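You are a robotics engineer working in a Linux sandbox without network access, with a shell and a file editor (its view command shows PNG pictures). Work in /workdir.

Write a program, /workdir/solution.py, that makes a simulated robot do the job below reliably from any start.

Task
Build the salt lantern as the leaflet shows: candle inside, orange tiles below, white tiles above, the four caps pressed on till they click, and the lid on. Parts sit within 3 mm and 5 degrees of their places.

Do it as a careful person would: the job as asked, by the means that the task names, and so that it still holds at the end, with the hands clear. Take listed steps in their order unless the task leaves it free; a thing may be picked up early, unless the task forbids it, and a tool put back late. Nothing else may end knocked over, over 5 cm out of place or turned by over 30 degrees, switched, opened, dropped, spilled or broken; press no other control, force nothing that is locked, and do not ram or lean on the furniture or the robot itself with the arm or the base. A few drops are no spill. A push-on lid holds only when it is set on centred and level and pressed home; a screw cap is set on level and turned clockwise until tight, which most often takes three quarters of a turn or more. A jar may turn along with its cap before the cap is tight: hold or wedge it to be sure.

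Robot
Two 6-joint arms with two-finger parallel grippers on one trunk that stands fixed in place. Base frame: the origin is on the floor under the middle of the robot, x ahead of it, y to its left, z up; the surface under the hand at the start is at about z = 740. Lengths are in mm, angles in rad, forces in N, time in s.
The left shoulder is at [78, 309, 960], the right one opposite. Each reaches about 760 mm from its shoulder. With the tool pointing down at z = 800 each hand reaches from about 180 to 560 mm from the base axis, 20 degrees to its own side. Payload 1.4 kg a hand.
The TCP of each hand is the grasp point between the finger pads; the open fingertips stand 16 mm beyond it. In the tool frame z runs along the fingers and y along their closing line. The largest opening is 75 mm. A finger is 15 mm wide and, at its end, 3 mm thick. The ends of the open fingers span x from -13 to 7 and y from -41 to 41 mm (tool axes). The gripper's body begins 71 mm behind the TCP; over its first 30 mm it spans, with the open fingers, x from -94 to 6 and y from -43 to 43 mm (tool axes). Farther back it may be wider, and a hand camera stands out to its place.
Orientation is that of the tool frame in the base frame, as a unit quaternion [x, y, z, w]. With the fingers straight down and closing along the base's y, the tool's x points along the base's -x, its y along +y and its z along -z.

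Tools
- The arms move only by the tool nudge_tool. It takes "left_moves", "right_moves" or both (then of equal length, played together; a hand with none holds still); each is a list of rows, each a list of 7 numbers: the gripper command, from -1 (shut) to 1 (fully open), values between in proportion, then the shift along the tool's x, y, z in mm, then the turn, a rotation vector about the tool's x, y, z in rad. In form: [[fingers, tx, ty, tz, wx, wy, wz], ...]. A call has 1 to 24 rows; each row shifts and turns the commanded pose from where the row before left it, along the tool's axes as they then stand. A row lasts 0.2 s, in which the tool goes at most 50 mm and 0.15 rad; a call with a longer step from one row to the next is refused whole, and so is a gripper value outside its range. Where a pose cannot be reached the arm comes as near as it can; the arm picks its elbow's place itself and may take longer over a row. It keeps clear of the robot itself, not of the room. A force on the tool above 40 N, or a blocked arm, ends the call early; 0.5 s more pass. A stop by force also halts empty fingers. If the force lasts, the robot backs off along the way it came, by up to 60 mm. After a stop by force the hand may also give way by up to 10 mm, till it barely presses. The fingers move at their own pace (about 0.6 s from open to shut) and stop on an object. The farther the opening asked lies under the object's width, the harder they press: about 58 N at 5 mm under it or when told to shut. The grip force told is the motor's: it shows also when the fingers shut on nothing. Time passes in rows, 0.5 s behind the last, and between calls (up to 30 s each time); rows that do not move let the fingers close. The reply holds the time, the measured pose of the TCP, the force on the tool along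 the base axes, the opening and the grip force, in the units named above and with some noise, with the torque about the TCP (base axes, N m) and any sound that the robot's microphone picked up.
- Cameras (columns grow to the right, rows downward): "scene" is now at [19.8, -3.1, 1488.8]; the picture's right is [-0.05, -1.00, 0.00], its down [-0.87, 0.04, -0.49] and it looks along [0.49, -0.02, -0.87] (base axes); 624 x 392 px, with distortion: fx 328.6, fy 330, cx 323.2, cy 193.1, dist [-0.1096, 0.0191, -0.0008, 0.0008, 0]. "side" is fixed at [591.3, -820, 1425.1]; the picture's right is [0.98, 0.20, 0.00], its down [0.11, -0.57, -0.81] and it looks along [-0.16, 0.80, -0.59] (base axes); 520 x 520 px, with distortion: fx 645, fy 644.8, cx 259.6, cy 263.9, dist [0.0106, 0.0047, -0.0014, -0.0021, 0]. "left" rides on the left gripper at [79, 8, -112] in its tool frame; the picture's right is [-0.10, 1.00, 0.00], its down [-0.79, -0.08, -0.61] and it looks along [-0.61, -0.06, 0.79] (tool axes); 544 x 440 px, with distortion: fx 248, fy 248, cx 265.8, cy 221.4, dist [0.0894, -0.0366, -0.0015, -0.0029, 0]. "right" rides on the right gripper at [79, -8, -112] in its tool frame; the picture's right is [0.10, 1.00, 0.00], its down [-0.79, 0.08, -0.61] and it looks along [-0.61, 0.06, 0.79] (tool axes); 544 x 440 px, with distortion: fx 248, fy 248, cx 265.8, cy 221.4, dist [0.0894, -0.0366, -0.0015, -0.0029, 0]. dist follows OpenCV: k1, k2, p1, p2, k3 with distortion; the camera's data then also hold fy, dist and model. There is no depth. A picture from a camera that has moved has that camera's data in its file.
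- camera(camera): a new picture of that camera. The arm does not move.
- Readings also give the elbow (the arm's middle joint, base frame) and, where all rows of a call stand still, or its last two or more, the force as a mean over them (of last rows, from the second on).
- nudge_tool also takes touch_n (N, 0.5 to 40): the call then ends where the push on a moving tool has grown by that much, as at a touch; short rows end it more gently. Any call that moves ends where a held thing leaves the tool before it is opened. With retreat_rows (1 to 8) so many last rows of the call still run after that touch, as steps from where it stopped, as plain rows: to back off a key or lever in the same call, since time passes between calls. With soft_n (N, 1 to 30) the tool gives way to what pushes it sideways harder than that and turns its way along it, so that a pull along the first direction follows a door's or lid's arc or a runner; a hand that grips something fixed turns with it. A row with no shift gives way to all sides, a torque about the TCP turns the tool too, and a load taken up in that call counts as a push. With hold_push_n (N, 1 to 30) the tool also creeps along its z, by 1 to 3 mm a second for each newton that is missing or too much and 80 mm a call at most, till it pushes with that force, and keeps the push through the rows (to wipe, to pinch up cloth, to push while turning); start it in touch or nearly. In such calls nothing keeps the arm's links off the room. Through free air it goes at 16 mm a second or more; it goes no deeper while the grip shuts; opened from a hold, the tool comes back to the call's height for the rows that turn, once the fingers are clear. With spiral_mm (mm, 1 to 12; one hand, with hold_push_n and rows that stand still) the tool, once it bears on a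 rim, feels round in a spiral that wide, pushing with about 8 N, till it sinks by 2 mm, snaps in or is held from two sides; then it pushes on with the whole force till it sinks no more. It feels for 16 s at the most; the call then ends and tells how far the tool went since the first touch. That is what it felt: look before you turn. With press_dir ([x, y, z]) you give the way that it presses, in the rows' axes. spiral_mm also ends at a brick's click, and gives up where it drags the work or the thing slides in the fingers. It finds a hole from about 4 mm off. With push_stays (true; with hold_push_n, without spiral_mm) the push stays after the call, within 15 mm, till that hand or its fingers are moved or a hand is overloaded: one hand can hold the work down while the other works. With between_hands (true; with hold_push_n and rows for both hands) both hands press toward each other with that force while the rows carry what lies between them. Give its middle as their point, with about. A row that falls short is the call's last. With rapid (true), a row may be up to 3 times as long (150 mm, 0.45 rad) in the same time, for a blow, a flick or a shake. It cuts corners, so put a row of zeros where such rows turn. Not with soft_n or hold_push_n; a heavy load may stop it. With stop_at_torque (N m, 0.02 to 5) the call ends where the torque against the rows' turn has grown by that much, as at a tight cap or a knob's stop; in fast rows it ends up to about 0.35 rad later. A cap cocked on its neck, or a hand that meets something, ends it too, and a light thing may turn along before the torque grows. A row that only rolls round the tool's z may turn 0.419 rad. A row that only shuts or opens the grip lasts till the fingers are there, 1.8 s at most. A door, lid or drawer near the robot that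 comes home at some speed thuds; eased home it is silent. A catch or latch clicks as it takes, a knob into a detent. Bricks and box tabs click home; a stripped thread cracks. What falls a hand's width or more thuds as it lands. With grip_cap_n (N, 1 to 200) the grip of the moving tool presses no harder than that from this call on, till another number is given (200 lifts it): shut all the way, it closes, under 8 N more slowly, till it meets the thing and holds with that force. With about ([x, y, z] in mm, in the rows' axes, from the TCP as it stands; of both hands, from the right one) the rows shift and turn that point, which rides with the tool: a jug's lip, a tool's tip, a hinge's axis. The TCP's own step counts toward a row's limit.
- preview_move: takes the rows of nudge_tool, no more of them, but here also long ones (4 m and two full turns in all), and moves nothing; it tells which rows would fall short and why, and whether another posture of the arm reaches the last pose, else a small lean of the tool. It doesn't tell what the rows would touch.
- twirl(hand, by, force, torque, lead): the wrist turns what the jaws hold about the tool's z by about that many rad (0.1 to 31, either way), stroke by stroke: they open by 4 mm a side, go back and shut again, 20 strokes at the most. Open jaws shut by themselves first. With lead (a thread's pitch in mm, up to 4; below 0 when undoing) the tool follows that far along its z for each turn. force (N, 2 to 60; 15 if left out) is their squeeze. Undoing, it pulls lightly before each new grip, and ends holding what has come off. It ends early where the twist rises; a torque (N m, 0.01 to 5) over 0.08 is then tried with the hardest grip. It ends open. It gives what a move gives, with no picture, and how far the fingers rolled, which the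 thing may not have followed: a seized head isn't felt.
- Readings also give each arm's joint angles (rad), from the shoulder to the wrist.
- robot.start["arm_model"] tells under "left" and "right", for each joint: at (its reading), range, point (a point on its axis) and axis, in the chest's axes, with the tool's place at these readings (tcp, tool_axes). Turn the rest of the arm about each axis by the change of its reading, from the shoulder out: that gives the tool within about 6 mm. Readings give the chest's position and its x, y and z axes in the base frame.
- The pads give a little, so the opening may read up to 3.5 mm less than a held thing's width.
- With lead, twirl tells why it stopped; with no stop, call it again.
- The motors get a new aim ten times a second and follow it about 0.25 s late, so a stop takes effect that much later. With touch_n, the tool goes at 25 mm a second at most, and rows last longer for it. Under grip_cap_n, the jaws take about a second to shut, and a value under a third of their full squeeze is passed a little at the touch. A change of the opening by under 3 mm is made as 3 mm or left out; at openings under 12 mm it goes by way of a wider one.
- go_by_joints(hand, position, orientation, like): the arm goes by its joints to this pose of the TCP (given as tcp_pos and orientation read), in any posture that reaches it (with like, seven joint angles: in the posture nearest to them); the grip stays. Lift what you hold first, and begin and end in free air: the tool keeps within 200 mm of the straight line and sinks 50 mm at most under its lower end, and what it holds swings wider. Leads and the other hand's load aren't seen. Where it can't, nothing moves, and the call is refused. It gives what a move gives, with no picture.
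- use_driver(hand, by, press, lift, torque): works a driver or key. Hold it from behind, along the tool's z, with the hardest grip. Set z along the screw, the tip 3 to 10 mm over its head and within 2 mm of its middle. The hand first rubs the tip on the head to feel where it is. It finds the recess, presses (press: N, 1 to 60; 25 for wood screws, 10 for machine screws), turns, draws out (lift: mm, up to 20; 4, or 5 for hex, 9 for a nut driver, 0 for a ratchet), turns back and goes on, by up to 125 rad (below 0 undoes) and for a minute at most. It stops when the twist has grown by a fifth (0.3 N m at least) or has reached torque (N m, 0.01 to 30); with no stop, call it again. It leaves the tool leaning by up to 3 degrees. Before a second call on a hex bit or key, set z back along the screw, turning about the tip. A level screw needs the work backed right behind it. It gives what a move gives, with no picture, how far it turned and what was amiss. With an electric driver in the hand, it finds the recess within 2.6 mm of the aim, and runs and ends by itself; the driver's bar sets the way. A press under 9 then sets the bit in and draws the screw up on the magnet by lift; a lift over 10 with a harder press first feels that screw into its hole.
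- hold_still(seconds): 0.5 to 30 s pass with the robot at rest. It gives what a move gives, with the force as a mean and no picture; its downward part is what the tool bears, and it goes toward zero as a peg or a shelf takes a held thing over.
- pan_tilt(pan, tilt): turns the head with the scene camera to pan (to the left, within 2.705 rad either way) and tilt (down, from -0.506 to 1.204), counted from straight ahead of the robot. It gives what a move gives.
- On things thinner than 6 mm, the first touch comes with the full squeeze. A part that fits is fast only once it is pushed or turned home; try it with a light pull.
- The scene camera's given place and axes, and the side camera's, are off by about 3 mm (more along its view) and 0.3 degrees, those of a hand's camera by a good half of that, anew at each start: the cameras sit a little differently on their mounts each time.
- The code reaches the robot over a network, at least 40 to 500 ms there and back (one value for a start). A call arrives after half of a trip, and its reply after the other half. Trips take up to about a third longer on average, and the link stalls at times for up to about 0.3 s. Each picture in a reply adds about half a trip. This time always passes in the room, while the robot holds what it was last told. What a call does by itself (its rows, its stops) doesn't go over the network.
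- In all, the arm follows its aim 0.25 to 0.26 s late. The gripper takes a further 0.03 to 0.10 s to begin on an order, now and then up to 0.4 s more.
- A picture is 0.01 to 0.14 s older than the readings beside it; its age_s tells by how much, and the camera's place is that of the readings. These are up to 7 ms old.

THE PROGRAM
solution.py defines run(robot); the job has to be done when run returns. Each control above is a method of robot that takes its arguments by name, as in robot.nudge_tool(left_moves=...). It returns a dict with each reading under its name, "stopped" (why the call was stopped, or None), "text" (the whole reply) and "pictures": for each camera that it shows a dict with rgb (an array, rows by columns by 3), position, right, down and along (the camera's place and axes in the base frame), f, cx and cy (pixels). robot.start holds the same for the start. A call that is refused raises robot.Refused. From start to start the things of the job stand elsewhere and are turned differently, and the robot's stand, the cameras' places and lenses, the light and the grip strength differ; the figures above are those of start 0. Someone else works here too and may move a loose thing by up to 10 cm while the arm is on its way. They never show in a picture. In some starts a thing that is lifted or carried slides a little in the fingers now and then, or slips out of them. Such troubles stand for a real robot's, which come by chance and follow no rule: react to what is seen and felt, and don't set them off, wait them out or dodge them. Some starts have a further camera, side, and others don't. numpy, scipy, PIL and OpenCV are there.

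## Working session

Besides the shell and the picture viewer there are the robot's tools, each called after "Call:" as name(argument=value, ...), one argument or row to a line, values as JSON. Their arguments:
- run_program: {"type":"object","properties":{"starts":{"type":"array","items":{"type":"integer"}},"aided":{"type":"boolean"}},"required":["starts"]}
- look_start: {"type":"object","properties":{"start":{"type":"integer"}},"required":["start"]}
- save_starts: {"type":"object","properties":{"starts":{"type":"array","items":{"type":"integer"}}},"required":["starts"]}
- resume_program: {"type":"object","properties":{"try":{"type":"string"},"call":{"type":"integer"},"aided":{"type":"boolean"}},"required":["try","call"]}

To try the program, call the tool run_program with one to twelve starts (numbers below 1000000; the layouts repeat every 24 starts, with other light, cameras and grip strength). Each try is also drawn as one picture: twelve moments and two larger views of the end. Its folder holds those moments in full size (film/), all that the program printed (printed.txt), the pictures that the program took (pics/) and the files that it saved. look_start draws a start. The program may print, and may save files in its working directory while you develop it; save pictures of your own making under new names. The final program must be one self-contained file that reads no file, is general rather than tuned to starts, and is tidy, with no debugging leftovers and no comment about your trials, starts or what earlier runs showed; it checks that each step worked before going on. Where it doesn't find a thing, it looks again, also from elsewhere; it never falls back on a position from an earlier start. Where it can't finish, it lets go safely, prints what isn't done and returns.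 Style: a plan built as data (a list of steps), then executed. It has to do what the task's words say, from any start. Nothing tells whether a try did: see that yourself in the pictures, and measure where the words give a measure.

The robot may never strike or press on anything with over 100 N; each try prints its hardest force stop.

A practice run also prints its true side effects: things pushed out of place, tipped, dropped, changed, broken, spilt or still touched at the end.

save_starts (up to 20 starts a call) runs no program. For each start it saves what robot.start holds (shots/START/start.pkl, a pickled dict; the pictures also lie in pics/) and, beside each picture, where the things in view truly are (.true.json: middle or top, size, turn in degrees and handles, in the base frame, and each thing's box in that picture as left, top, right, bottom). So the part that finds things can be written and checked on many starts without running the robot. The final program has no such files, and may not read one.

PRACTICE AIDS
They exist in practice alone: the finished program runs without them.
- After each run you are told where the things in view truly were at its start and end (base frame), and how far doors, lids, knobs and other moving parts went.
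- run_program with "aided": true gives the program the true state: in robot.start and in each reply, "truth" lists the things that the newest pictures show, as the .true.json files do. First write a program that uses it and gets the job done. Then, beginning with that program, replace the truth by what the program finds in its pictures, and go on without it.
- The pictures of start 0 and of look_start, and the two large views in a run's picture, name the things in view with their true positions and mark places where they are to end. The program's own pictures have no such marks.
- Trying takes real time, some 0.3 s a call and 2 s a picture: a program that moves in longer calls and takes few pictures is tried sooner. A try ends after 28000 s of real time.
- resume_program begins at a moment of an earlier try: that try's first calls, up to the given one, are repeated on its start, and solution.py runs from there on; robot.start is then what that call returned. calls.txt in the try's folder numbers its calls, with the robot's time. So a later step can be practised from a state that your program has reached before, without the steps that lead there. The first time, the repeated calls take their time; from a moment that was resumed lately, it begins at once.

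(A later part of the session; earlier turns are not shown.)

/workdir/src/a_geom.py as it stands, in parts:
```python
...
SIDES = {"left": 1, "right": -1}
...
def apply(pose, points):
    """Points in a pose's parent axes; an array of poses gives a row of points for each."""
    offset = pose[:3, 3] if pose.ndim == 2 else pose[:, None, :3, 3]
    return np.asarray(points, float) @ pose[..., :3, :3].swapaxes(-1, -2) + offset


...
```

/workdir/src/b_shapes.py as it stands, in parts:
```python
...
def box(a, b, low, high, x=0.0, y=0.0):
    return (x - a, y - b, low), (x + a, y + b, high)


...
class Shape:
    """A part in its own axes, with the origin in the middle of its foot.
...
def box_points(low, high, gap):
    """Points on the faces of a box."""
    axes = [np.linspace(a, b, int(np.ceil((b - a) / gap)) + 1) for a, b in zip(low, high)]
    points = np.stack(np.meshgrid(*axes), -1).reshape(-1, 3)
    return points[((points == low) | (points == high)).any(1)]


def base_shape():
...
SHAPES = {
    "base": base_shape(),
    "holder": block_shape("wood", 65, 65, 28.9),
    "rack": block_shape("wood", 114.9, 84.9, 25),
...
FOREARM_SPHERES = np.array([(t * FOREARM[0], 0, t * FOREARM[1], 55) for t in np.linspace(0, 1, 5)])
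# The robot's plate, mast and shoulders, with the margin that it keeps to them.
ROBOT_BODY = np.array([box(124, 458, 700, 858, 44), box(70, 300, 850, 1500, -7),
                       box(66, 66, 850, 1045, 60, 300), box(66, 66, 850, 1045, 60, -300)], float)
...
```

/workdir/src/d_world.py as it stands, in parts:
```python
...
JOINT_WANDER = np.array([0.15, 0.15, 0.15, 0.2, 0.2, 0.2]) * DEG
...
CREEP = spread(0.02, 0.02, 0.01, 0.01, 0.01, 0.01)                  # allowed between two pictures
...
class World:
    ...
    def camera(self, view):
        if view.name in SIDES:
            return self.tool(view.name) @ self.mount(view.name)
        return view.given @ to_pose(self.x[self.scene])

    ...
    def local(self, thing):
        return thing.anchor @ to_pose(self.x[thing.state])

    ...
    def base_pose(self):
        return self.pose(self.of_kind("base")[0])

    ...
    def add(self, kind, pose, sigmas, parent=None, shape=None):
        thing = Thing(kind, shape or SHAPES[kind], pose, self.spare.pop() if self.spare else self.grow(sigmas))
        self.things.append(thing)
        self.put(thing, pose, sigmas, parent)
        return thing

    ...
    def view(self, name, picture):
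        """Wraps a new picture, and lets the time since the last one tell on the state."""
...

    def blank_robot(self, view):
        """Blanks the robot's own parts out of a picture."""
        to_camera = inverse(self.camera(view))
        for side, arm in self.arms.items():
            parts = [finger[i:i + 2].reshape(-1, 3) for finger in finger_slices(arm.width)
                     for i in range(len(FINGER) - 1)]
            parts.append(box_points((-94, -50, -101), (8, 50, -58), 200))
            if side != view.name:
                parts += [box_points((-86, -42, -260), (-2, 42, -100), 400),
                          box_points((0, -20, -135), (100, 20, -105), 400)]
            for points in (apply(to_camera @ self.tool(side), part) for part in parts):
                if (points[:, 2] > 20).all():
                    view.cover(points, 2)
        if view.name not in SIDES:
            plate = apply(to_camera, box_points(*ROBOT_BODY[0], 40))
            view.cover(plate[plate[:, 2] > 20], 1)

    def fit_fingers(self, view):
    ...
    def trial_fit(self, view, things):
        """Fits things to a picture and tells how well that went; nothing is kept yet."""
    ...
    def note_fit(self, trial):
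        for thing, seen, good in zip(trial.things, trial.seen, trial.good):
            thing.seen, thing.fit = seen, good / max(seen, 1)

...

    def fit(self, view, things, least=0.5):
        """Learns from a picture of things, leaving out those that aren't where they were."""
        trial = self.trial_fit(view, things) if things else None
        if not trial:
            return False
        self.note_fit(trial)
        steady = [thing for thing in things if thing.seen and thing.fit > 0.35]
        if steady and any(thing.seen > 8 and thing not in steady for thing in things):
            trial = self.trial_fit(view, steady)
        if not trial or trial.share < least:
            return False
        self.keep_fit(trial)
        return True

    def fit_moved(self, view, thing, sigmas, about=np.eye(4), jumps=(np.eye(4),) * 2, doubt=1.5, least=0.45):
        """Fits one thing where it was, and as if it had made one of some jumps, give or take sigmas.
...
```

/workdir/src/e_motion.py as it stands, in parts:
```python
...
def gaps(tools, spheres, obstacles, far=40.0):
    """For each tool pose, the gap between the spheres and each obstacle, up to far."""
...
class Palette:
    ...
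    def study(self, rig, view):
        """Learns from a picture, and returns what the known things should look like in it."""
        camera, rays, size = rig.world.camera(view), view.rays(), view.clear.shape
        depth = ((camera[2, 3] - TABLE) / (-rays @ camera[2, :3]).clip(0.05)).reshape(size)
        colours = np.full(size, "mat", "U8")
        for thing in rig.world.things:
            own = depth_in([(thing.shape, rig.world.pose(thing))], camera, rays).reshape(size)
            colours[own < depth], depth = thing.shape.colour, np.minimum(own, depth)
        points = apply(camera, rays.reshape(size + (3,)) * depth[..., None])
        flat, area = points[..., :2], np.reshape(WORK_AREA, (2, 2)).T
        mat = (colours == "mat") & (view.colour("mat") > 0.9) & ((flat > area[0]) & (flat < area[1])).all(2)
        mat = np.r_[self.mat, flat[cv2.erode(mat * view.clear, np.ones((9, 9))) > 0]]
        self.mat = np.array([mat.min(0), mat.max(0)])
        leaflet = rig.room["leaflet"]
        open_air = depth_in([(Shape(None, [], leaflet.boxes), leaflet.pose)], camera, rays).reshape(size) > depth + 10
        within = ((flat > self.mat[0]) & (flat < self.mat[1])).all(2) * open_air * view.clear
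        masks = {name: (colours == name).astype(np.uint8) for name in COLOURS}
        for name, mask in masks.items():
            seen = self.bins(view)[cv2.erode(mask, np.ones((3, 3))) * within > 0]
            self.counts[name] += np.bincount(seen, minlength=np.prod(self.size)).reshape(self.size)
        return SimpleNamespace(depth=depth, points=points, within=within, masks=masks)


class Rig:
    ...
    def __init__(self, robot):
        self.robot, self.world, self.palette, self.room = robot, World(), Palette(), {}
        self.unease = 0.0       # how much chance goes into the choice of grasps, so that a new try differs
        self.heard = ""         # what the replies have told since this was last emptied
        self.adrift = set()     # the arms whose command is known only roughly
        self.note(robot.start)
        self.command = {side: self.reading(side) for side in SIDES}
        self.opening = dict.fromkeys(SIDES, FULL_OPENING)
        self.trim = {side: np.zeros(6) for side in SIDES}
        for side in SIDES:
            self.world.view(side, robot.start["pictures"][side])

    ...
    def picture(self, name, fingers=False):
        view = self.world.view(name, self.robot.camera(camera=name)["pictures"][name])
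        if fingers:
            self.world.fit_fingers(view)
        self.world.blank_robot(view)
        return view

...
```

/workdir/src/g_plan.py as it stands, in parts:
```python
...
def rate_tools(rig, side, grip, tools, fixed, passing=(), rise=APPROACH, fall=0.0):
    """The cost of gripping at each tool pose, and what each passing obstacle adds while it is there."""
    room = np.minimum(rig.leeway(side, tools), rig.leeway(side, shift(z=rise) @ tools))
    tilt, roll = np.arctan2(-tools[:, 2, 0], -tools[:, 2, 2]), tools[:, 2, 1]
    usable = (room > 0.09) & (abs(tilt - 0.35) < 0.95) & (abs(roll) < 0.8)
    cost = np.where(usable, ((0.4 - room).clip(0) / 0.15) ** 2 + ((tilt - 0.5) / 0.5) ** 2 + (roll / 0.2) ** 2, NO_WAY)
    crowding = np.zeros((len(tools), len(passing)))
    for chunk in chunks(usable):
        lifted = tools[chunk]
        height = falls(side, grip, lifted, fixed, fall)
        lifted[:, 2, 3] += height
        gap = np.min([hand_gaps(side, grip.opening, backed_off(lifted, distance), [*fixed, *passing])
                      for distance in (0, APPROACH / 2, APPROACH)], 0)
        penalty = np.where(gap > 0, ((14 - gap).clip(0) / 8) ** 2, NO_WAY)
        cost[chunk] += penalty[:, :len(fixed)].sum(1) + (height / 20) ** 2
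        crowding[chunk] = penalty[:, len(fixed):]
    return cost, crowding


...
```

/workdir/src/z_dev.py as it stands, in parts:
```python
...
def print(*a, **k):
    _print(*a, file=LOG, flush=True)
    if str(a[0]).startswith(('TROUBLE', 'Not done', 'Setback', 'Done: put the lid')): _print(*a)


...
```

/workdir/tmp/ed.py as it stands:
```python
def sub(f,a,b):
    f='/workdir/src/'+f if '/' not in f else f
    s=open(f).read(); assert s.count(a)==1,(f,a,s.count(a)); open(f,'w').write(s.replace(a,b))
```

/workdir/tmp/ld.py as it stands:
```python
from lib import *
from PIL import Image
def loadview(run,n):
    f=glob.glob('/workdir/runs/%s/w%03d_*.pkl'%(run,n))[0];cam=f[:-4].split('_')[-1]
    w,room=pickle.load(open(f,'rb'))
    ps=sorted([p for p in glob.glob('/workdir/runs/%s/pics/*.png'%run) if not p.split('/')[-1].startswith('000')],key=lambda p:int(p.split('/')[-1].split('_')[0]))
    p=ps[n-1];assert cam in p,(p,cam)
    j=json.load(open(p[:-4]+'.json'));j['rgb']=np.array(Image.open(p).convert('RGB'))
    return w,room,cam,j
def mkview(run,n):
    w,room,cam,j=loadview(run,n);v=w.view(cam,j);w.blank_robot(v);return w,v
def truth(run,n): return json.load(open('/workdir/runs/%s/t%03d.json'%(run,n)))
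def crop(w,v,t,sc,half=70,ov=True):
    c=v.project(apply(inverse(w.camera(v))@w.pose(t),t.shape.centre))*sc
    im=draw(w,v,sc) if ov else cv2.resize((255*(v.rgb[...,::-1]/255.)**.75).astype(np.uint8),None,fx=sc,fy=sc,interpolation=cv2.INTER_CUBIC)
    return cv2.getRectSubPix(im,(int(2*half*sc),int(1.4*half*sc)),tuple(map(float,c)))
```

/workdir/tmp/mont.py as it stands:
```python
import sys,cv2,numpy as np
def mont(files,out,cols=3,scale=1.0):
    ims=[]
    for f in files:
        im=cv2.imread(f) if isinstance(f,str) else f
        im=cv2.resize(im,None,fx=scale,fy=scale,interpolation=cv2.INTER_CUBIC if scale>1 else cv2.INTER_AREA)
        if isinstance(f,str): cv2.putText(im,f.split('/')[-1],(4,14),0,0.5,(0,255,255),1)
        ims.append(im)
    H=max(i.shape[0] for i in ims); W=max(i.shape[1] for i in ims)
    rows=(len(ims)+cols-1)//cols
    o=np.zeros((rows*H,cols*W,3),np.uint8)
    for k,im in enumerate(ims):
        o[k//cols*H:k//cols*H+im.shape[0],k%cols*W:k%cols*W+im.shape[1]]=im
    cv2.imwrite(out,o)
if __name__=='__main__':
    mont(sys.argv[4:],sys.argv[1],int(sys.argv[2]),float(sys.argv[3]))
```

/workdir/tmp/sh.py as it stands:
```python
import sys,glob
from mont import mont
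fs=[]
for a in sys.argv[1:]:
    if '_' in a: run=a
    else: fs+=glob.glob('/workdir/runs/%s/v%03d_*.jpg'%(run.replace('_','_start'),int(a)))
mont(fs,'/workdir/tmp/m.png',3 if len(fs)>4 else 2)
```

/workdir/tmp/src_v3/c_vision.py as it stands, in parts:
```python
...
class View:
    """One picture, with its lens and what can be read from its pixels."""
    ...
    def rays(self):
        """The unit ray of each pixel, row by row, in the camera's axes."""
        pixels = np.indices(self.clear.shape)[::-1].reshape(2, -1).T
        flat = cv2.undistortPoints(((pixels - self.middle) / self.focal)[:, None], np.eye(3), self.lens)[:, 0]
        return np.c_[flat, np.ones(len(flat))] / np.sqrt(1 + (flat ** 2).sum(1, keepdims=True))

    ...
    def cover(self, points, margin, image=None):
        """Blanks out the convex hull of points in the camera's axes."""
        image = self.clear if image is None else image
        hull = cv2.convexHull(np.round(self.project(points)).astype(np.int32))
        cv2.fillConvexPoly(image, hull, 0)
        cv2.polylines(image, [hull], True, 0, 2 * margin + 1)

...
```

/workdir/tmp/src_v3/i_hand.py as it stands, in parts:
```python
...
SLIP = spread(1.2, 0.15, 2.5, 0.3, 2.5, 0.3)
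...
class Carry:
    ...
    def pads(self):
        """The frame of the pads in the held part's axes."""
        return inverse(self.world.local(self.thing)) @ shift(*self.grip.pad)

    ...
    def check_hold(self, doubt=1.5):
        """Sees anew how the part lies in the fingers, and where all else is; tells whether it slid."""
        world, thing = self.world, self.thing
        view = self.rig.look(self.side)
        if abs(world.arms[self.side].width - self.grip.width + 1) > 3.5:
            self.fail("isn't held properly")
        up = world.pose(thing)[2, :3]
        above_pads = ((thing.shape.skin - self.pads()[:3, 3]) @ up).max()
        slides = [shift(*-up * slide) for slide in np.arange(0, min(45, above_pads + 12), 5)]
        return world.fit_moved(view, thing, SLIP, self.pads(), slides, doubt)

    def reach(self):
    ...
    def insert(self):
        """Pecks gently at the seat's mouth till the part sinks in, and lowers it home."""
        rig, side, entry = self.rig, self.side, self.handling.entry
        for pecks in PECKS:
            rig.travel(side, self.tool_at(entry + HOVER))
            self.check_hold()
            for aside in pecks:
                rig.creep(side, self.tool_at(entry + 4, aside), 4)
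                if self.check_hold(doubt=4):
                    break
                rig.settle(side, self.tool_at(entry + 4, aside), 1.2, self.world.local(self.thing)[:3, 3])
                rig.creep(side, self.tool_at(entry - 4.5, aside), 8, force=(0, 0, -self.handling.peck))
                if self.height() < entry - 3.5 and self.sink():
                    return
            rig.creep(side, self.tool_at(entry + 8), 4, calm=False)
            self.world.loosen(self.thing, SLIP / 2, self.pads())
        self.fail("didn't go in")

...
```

View /workdir/tmp/m.png

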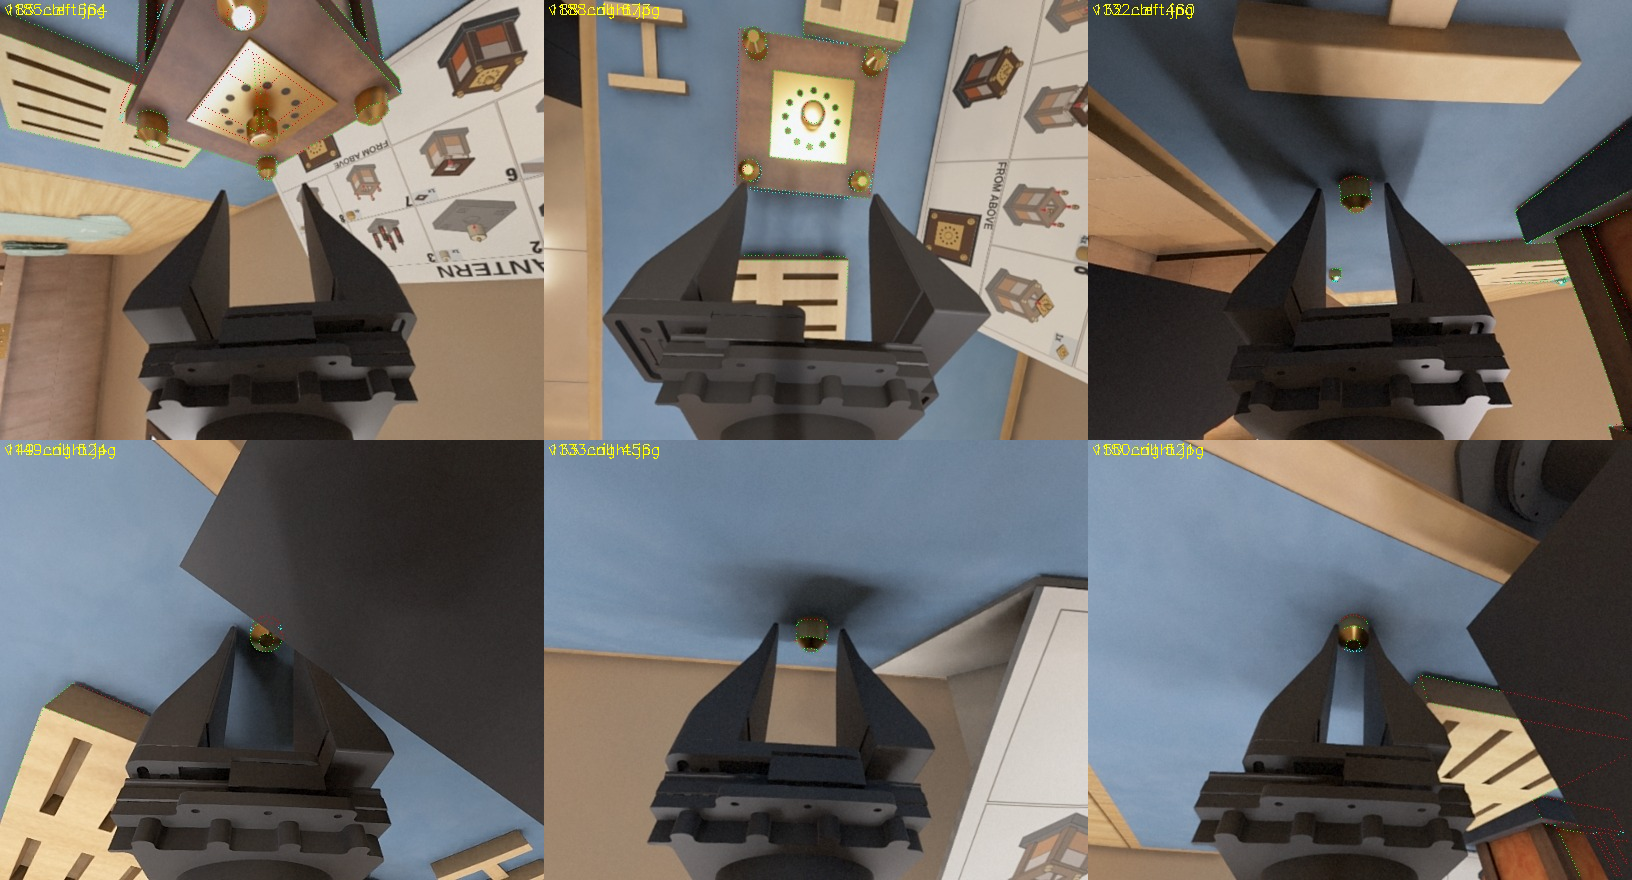

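```bash
cd /workdir && cat > tmp/t25.py <<'E'
from ld import *
def ray(run,n,u):
    w,v=mkview(run,n);w.fit(v,[t for t in w.things if not t.hand]);C=w.camera(v)
    d=C[:3,:3]@v.rays()[u[1]*v.size[0]+u[0]];return C[:3,3],d
for a in (('019_start107',149,(180,125)),('021_start104',150,(378,188))):
    o,d=ray(*a);print(o,[o+d*(z-o[2])/d[2] for z in (800,820,840,850,860)])
E
python3 tmp/t25.py; python3 tmp/sh.py 019_107 1 147 148 151 021_104 148 151;  grep -B3 " v147 " runs/019_start107/log.txt | cut -c1-200
```

```text
[ 134.25 -432.05  881.45] [array([ 156.7 , -445.98,  800.  ]), array([ 151.19, -442.56,  820.  ]), array([ 145.68, -439.14,  840.  ]), array([ 142.92, -437.43,  850.  ]), array([ 140.16, -435.72,  860.  ])]
[ 139.11 -482.85  862.49] [array([ 168.12, -435.95,  800.  ]), array([ 158.83, -450.96,  820.  ]), array([ 149.55, -465.97,  840.  ]), array([ 144.9 , -473.48,  850.  ]), array([ 140.26, -480.98,  860.  ])]
      cap steady fit 0.95/38 (4.3:0.2 s1.2) d[0.3 0.5 0.1 -0.2 -0.1 0.0] 
## state at call 517 cap
== take cap [176.3 -399.5 748.4] right tilt -10 head 30 w18 cost 9.9 pinch [0.0 -0.0 3.7] -> [367.6 -205.6 891.8] tilt -10 head 103 move 18 t=991
    v147 right ok [ 0.97  2.54 -0.54] 
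```

View /workdir/tmp/m.png

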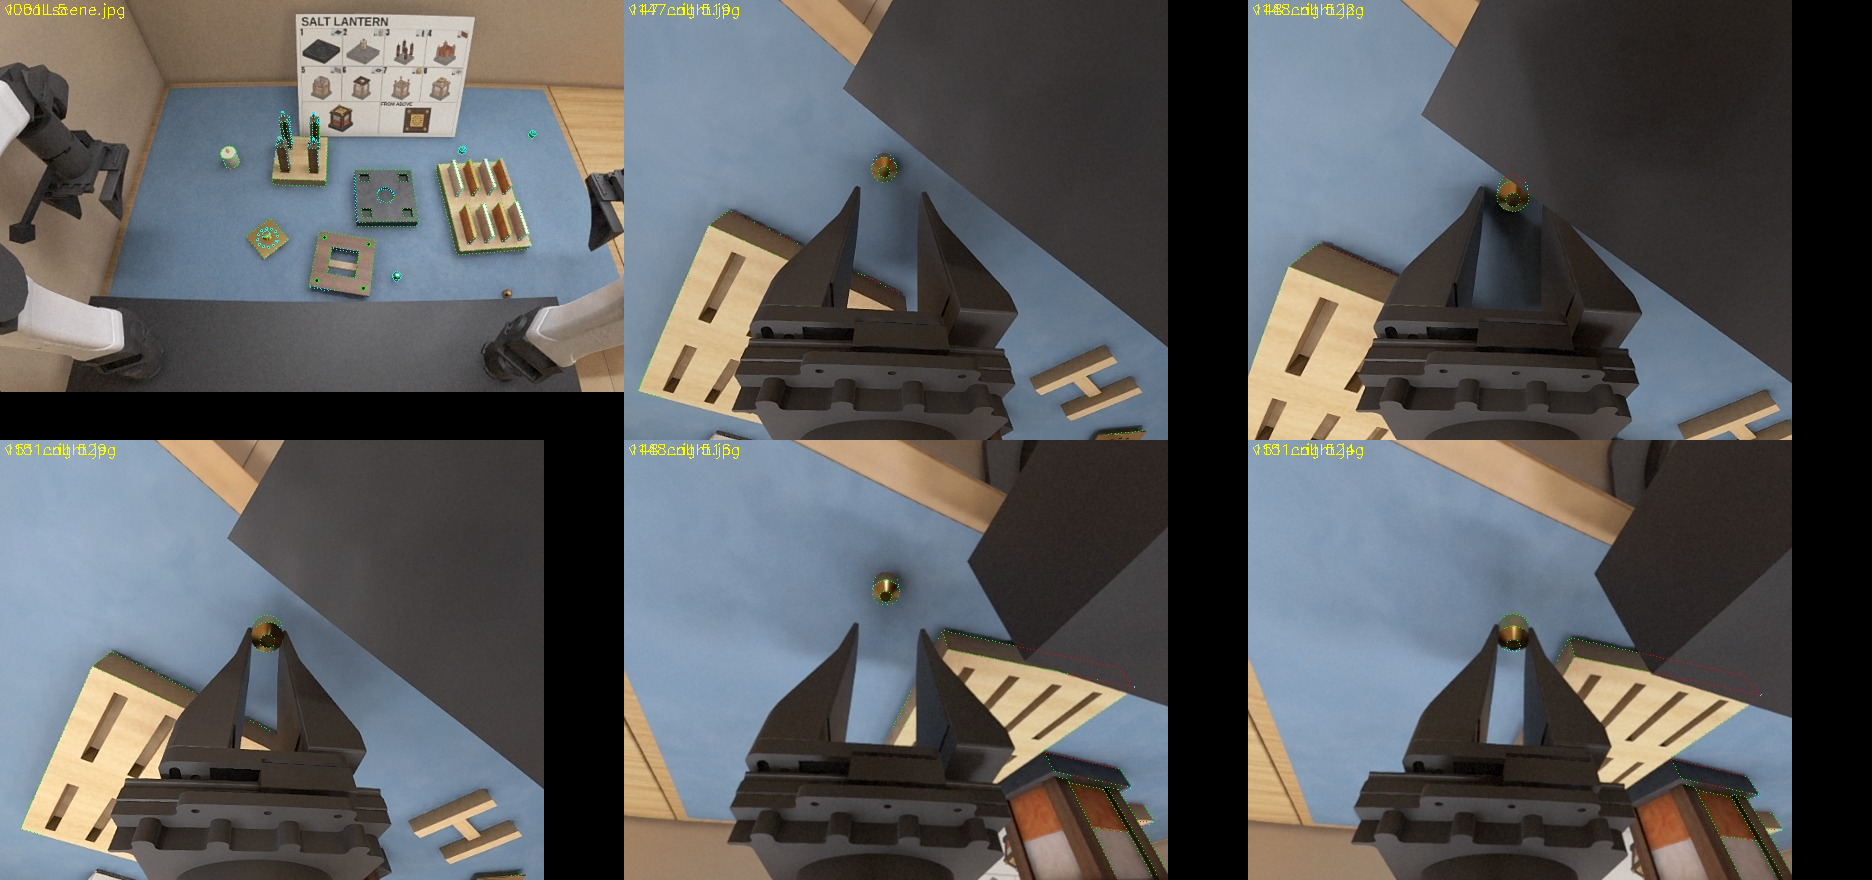

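```bash
cd /workdir && cat >> tmp/t25.py <<'E'
def tri(L):
    A=np.zeros((3,3));b=np.zeros(3)
    for a in L:
        o,d=ray(*a);M=np.eye(3)-np.outer(d,d);A+=M;b+=M@o;print(o,[o+d*(z-o[2])/d[2] for z in (780,800,840,850)])
    return np.linalg.solve(A,b)
print(tri([('019_start107',147,(220,89)),('019_start107',149,(180,125)),('021_start104',148,(402,219)),('021_start104',151,(401,229))]))
print(tri([('021_start104',148,(344,122)),('021_start104',151,(347,133)),('021_start104',150,(378,188))]))
for r in ('019_start107','021_start104'): print(mkview(r,150)[0].base_pose()[:3,3])
# plate edge in scene pictures
for s in range(0,24,2):
    S=pickle.load(open('shots/%d/start.pkl'%s,'rb'));v=View('scene',S['pictures']['scene']);C=v.given
    col=v.smooth[:,290:330].mean(1);bl=col[:,2]-col[:,0]
    r=np.flatnonzero(bl[200:]>0.5*(bl[200:].max()+bl[-5]))[-1]+200
    d=C[:3,:3]@v.rays()[r*v.size[0]+310];o=C[:3,3];print(s,r,o+d*(850-o[2])/d[2],S['chest position'])
E
python3 tmp/t25.py
```

```text
[ 134.25 -432.05  881.45] [array([ 156.7 , -445.98,  800.  ]), array([ 151.19, -442.56,  820.  ]), array([ 145.68, -439.14,  840.  ]), array([ 142.92, -437.43,  850.  ]), array([ 140.16, -435.72,  860.  ])]
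[ 139.11 -482.85  862.49] [array([ 168.12, -435.95,  800.  ]), array([ 158.83, -450.96,  820.  ]), array([ 149.55, -465.97,  840.  ]), array([ 144.9 , -473.48,  850.  ]), array([ 140.26, -480.98,  860.  ])]
[ 134.95 -428.28  925.12] [array([ 147.44, -443.67,  780.  ]), array([ 145.72, -441.55,  800.  ]), array([ 142.27, -437.31,  840.  ]), array([ 141.41, -436.25,  850.  ])]
[ 134.25 -432.05  881.45] [array([ 162.22, -449.4 ,  780.  ]), array([ 156.7 , -445.98,  800.  ]), array([ 145.68, -439.14,  840.  ]), array([ 142.92, -437.43,  850.  ])]
[ 141.45 -481.15  905.83] [array([ 217.73, -350.05,  780.  ]), array([ 205.61, -370.88,  800.  ]), array([ 181.36, -412.56,  840.  ]), array([ 175.29, -422.98,  850.  ])]
[ 138.78 -483.73  906.3 ] [array([ 219.97, -350.83,  780.  ]), array([ 207.11, -371.87,  800.  ]), array([ 181.4 , -413.96,  840.  ]), array([ 174.97, -424.49,  850.  ])]
[ 151.52 -439.35  866.34]
[ 141.45 -481.15  905.83] [array([ 174.76, -424.86,  780.  ]), array([ 169.47, -433.8 ,  800.  ]), array([ 158.88, -451.7 ,  840.  ]), array([ 156.23, -456.17,  850.  ])]
[ 138.78 -483.73  906.3 ] [array([ 174.42, -424.9 ,  780.  ]), array([ 168.78, -434.21,  800.  ]), array([ 157.49, -452.85,  840.  ]), array([ 154.66, -457.5 ,  850.  ])]
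[ 139.11 -482.85  862.49] [array([ 177.4 , -420.94,  780.  ]), array([ 168.12, -435.95,  800.  ]), array([ 149.55, -465.97,  840.  ]), array([ 144.9 , -473.48,  850.  ])]
[ 170.92 -431.15  793.67]
[ 417.83 -158.42  740.23]
[440.19 -98.07 740.15]
0 279 [187.68  14.91 850.  ] [0.1, 0.0, 960.0]
2 217 [356.41  28.14 850.  ] [-0.0, 0.2, 960.0]
4 264 [186.19   6.53 850.  ] [0.1, -0.1, 960.0]
6 258 [308.12 -82.72 850.  ] [-0.0, -0.0, 959.9]
8 271 [171.2  -58.39 850.  ] [-0.0, 0.2, 959.9]
10 287 [172.24  25.91 850.  ] [0.0, -0.0, 959.9]
12 276 [192.44  22.9  850.  ] [-0.2, 0.0, 960.1]
14 275 [188.24   4.04 850.  ] [0.1, 0.0, 960.0]
16 232 [164.34   2.74 850.  ] [0.2, 0.1, 959.9]
18 315 [184.91 -22.68 850.  ] [0.1, 0.2, 960.0]
20 293 [189.83  36.14 850.  ] [-0.0, -0.0, 960.0]
22 242 [161.94 -19.24 850.  ] [0.0, 0.1, 959.9]
```

```bash
cd /workdir && cat > tmp/e1.py <<'E'
from ed import sub
sub('b_shapes.py','''    "base": base_shape(),
''','''    "plate": Shape("black", [], [box(125, 435, 797, 853, 45)]),
    "base": base_shape(),
''')
sub('d_world.py','''            for side in SIDES}

    def grow''','''            for side in SIDES}
        self.add("plate", np.eye(4), CREEP)

    def grow''')
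sub('d_world.py','''        if view.name not in SIDES:
            plate = apply(to_camera, box_points(*ROBOT_BODY[0], 40))
            view.cover(plate[plate[:, 2] > 20], 1)
''','')
sub('d_world.py','''    def blank_robot(self, view):
        """Blanks the robot's own parts out of a picture."""''','''    def blank_robot(self, view):
        """Blanks the robot's hands out of a picture."""''')
sub('e_motion.py','''        within = ((flat > self.mat[0]) & (flat < self.mat[1])).all(2) * open_air * view.clear
''','''        within = ((flat > self.mat[0]) & (flat < self.mat[1])).all(2) * open_air * (colours != "black") * view.clear
''')
sub('d_world.py','''        trial = self.trial_fit(view, things) if things else None
        if not trial:
            return False
        self.note_fit(trial)
''','''        trial = self.trial_fit(view, things)
        if not trial:
            return False
        if trial.share < 0.8 and view.name in SIDES:
            trial = self.wider_fit(view, trial)
        self.note_fit(trial)
''')
sub('d_world.py','''    def fit(self, view, things, least=0.5):''','''    def wider_fit(self, view, trial):
        """Allows that the arm is farther off than usual, if things then fit clearly better."""
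        cov, wander = self.cov.copy(), self.arms[view.name].wander
        self.cov[wander, wander] += np.diag((3 * JOINT_WANDER) ** 2)
        wider = self.trial_fit(view, trial.things)
        if wider and wider.share > trial.share + 0.06 and wider.good.sum() > trial.good.sum() + 15:
            return wider
        self.cov = cov
        return trial

    def fit(self, view, things, least=0.5):''')
sub('b_shapes.py','''# The robot's plate, mast''','''SIGHT_LINE = np.linspace((0, 0, 12, 0), (79, 0, -112, 0), 16)
# The robot's plate, mast''')
sub('g_plan.py','''        cost[chunk] += penalty[:, :len(fixed)].sum(1) + (height / 20) ** 2
''','''        hidden = (10 - gaps(lifted, SIGHT_LINE, [rig.room["body"]])[:, 0]).clip(0, 20)
        cost[chunk] += penalty[:, :len(fixed)].sum(1) + (height / 20) ** 2 + hidden
''')
sub('i_hand.py','''        """Sees anew how the part lies in the fingers, and where all else is; tells whether it slid."""''','''        """Sees anew how the part lies in the fingers, and where all else is; tells how far it slid."""''')
sub('i_hand.py','''        return world.fit_moved(view, thing, SLIP, self.pads(), slides, doubt)
''','''        before = world.local(thing)
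        world.fit_moved(view, thing, SLIP, self.pads(), slides, doubt)
        return np.linalg.norm((world.local(thing) - before)[:3, 3])
''')
sub('i_hand.py','''                if self.check_hold(doubt=4):
''','''                if self.check_hold(doubt=4) > 3:
''')
E
python3 tmp/e1.py; tmp/go.sh '{"drops":{"107":{"move cap":[[40,40],[-40,40],[40,-40],[50,30]]},"112":{"cap":[0.1,0.3],"lid":[0.2],"candle":[0.15]},"113":{"post":[0.1],"orange tile":[0.25],"frame":[0.1]}}}'
```

```text
DEV_CFG = {"drops":{"107":{"move cap":[[40,40],[-40,40],[40,-40],[50,30]]},"112":{"cap":[0.1,0.3],"lid":[0.2],"candle":[0.15]},"113":{"post":[0.1],"orange tile":[0.25],"frame":[0.1]}}}
```

Call:
run_program(
  starts=[107,112,113,102],
  aided=true,
)

```text
start 107: the program ran to its end; ended at 1251 s after 615 calls; force stops 0; side effects: none; picture: runs/022_start107/film.png
truly, at the start (base frame, mm): battery candle middle [542.0, 237.0, 771.0], turned -70.0 degrees; grooved post middle [502.0, 92.0, 822.0], turned -2.0 degrees; grooved post middle [500.0, 22.0, 822.0], turned -2.0 degrees; grooved post middle [570.0, 20.0, 822.0], turned 178.0 degrees; grooved post middle [572.0, 90.0, 822.0], turned 178.0 degrees; orange salt tile middle [346.0, -323.0, 777.0], turned 3.0 degrees; orange salt tile middle [468.0, -356.0, 777.0], turned 3.0 degrees; orange salt tile middle [350.0, -403.0, 777.0], turned 3.0 degrees; orange salt tile middle [472.0, -436.0, 777.0], turned 3.0 degrees; white salt tile middle [466.0, -316.0, 777.0], turned 3.0 degrees; white salt tile middle [348.0, -363.0, 777.0], turned 3.0 degrees; white salt tile middle [470.0, -396.0, 777.0], turned 3.0 degrees; white salt tile middle [352.0, -443.0, 777.0], turned 3.0 degrees; walnut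 top frame middle [267.0, -44.0, 759.0], turned -100.0 degrees; brass lantern lid middle [329.0, 126.0, 755.0], turned 131.0 degrees; brass cap middle [241.0, -159.0, 748.0], turned -68.0 degrees
truly, at the end (base frame, mm): battery candle middle [429.0, -147.0, 791.0], turned -29.0 degrees; grooved post middle [383.0, -194.0, 824.0], turned 0.0 degrees; grooved post middle [477.0, -194.0, 824.0], turned 90.0 degrees; grooved post middle [383.0, -100.0, 824.0], turned -90.0 degrees; grooved post middle [477.0, -100.0, 824.0], turned 180.0 degrees; orange salt tile middle [477.0, -147.0, 793.0], turned 90.0 degrees; orange salt tile middle [430.0, -100.0, 793.0], turned 0.0 degrees; orange salt tile middle [383.0, -147.0, 793.0], turned 90.0 degrees; orange salt tile middle [430.0, -194.0, 793.0], turned 0.0 degrees; white salt tile middle [477.0, -147.0, 845.0], turned 90.0 degrees; white salt tile middle [383.0, -146.0, 845.0], turned 90.0 degrees; white salt tile middle [431.0, -194.0, 845.0], turned 0.0 degrees; white salt tile middle [430.0, -100.0, 845.0], turned -1.0 degrees; walnut top frame middle [430.0, -147.0, 878.0], turned 0.0 degrees; brass lantern lid middle [329.0, 126.0, 755.0], turned 131.0 degrees; brass cap middle [241.0, -159.0, 748.0], turned -68.0 degrees
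Setback: the cap isn't where it was.
Setback: the cap isn't where it was.
Setback: the cap isn't where it was.
Setback: the cap isn't where it was.
Setback: the cap didn't click.
Setback: the right hand doesn't get to its place.
Not done (too many setbacks in a row): press the caps on; put the lid on.

start 112: the program ran to its end; ended at 319 s after 101 calls; force stops 0; side effects: none; picture: runs/022_start112/film.png
truly, at the start (base frame, mm): battery candle middle [246.0, 238.0, 771.0], turned 179.0 degrees; grooved post middle [492.0, 147.0, 822.0], turned -19.0 degrees; grooved post middle [470.0, 81.0, 822.0], turned -19.0 degrees; grooved post middle [536.0, 58.0, 822.0], turned 161.0 degrees; grooved post middle [559.0, 125.0, 822.0], turned 161.0 degrees; orange salt tile middle [299.0, -240.0, 777.0], turned -11.0 degrees; orange salt tile middle [409.0, -302.0, 777.0], turned -11.0 degrees; orange salt tile middle [283.0, -318.0, 777.0], turned -11.0 degrees; orange salt tile middle [394.0, -380.0, 777.0], turned -11.0 degrees; white salt tile middle [416.0, -262.0, 777.0], turned -11.0 degrees; white salt tile middle [291.0, -279.0, 777.0], turned -11.0 degrees; white salt tile middle [401.0, -341.0, 777.0], turned -11.0 degrees; white salt tile middle [276.0, -357.0, 777.0], turned -11.0 degrees; walnut top frame middle [273.0, 121.0, 759.0], turned -87.0 degrees; brass lantern lid middle [567.0, 311.0, 755.0], turned -20.0 degrees; brass cap middle [420.0, -489.0, 748.0], turned -139.0 degrees
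truly, at the end (base frame, mm): battery candle middle [207.0, 315.0, 759.0], turned -142.0 degrees; grooved post middle [492.0, 147.0, 822.0], turned -19.0 degrees; grooved post middle [470.0, 81.0, 822.0], turned -19.0 degrees; grooved post middle [536.0, 58.0, 822.0], turned 161.0 degrees; grooved post middle [559.0, 125.0, 822.0], turned 161.0 degrees; orange salt tile middle [299.0, -240.0, 777.0], turned -11.0 degrees; orange salt tile middle [409.0, -302.0, 777.0], turned -11.0 degrees; orange salt tile middle [283.0, -318.0, 777.0], turned -11.0 degrees; orange salt tile middle [394.0, -380.0, 777.0], turned -11.0 degrees; white salt tile middle [416.0, -262.0, 777.0], turned -11.0 degrees; white salt tile middle [291.0, -279.0, 777.0], turned -11.0 degrees; white salt tile middle [401.0, -341.0, 777.0], turned -11.0 degrees; white salt tile middle [276.0, -357.0, 777.0], turned -11.0 degrees; walnut top frame middle [273.0, 120.0, 759.0], turned -87.0 degrees; brass lantern lid middle [567.0, 311.0, 755.0], turned -20.0 degrees; brass cap middle [420.0, -489.0, 748.0], turned -139.0 degrees
Setback: dropped on purpose.
Setback: no candle can be taken where it is.
Setback: no candle can be taken where it is.
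Setback: no candle can be taken where it is.
Setback: no candle can be taken where it is.
Setback: no candle can be taken where it is.
Not done (too many setbacks in a row): set the candle into the base; stand the posts in their sockets; slide the orange tiles in; slide the white tiles in; lay the frame on the pins; press the caps on; put the lid on.

start 113: the program ran to its end; ended at 684 s after 335 calls; force stops 0; side effects: lantern post is still touched; picture: runs/022_start113/film.png
truly, at the start (base frame, mm): battery candle middle [526.0, 305.0, 771.0], turned -44.0 degrees; grooved post middle [489.0, 71.0, 822.0], turned 11.0 degrees; grooved post middle [503.0, 2.0, 822.0], turned 11.0 degrees; grooved post middle [571.0, 15.0, 822.0], turned -169.0 degrees; grooved post middle [558.0, 84.0, 822.0], turned -169.0 degrees; orange salt tile middle [391.0, -275.0, 777.0], turned -6.0 degrees; orange salt tile middle [506.0, -327.0, 777.0], turned -6.0 degrees; orange salt tile middle [383.0, -354.0, 777.0], turned -6.0 degrees; orange salt tile middle [498.0, -407.0, 777.0], turned -6.0 degrees; white salt tile middle [510.0, -287.0, 777.0], turned -6.0 degrees; white salt tile middle [387.0, -315.0, 777.0], turned -6.0 degrees; white salt tile middle [502.0, -367.0, 777.0], turned -6.0 degrees; white salt tile middle [379.0, -394.0, 777.0], turned -6.0 degrees; walnut top frame middle [243.0, 12.0, 759.0], turned -118.0 degrees; brass lantern lid middle [275.0, 197.0, 755.0], turned -32.0 degrees; brass cap middle [199.0, -419.0, 748.0], turned -103.0 degrees
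truly, at the end (base frame, mm): battery candle middle [430.0, -148.0, 791.0], turned -15.0 degrees; grooved post middle [243.0, -495.0, 921.0], turned -2.0 degrees; grooved post middle [383.0, -194.0, 824.0], turned 0.0 degrees; grooved post middle [477.0, -100.0, 824.0], turned -180.0 degrees; grooved post middle [383.0, -100.0, 824.0], turned -90.0 degrees; orange salt tile middle [391.0, -275.0, 777.0], turned -6.0 degrees; orange salt tile middle [506.0, -330.0, 778.0], turned -6.0 degrees; orange salt tile middle [383.0, -354.0, 784.0], turned -6.0 degrees; orange salt tile middle [497.0, -410.0, 778.0], turned -6.0 degrees; white salt tile middle [510.0, -291.0, 778.0], turned -6.0 degrees; white salt tile middle [387.0, -315.0, 777.0], turned -6.0 degrees; white salt tile middle [503.0, -363.0, 778.0], turned -6.0 degrees; white salt tile middle [379.0, -394.0, 777.0], turned -6.0 degrees; walnut top frame middle [243.0, 12.0, 759.0], turned -118.0 degrees; brass lantern lid middle [275.0, 197.0, 755.0], turned -32.0 degrees; brass cap middle [199.0, -419.0, 748.0], turned -103.0 degrees
Setback: dropped on purpose.
Setback: the right arm fell short: stopped in row 17 (right hand): the held thing left the tool; the commanded pose is now the measured one.
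Setback: the right hand doesn't get to its place.
Setback: the right hand doesn't get to its place.
Setback: the right hand doesn't get to its place.
Setback: the right hand doesn't get to its place.
Setback: the right hand doesn't get to its place.
Not done (too many setbacks in a row): slide the orange tiles in; slide the white tiles in; lay the frame on the pins; press the caps on; put the lid on.

start 102: the program ran to its end; ended at 1054 s after 590 calls; force stops 0; side effects: none; picture: runs/022_start102/film.png
truly, at the start (base frame, mm): battery candle middle [645.0, 108.0, 771.0], turned 2.0 degrees; grooved post middle [503.0, 91.0, 822.0], turned -3.0 degrees; grooved post middle [499.0, 21.0, 822.0], turned -3.0 degrees; grooved post middle [569.0, 17.0, 822.0], turned 177.0 degrees; grooved post middle [573.0, 87.0, 822.0], turned 177.0 degrees; orange salt tile middle [387.0, -344.0, 777.0], turned 4.0 degrees; orange salt tile middle [509.0, -376.0, 777.0], turned 4.0 degrees; orange salt tile middle [392.0, -424.0, 777.0], turned 4.0 degrees; orange salt tile middle [515.0, -455.0, 777.0], turned 4.0 degrees; white salt tile middle [507.0, -336.0, 777.0], turned 4.0 degrees; white salt tile middle [390.0, -384.0, 777.0], turned 4.0 degrees; white salt tile middle [512.0, -415.0, 777.0], turned 4.0 degrees; white salt tile middle [395.0, -464.0, 777.0], turned 4.0 degrees; walnut top frame middle [275.0, -57.0, 759.0], turned -88.0 degrees; brass lantern lid middle [467.0, 202.0, 755.0], turned 14.0 degrees; brass cap middle [368.0, -230.0, 748.0], turned -76.0 degrees
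truly, at the end (base frame, mm): battery candle middle [481.0, -148.0, 791.0], turned 17.0 degrees; grooved post middle [433.0, -195.0, 824.0], turned 0.0 degrees; grooved post middle [527.0, -194.0, 824.0], turned 90.0 degrees; grooved post middle [433.0, -100.0, 824.0], turned -90.0 degrees; grooved post middle [527.0, -100.0, 824.0], turned -180.0 degrees; orange salt tile middle [433.0, -147.0, 793.0], turned 90.0 degrees; orange salt tile middle [480.0, -100.0, 793.0], turned 0.0 degrees; orange salt tile middle [480.0, -194.0, 793.0], turned 1.0 degrees; orange salt tile middle [527.0, -147.0, 793.0], turned 90.0 degrees; white salt tile middle [481.0, -194.0, 845.0], turned 0.0 degrees; white salt tile middle [433.0, -148.0, 845.0], turned 90.0 degrees; white salt tile middle [480.0, -100.0, 845.0], turned 0.0 degrees; white salt tile middle [527.0, -147.0, 845.0], turned 90.0 degrees; walnut top frame middle [481.0, -148.0, 878.0], turned -179.0 degrees; brass lantern lid middle [481.0, -148.0, 891.0], turned 0.0 degrees; brass cap middle [431.0, -197.0, 892.0], turned -136.0 degrees
Done: put the lid on.
```

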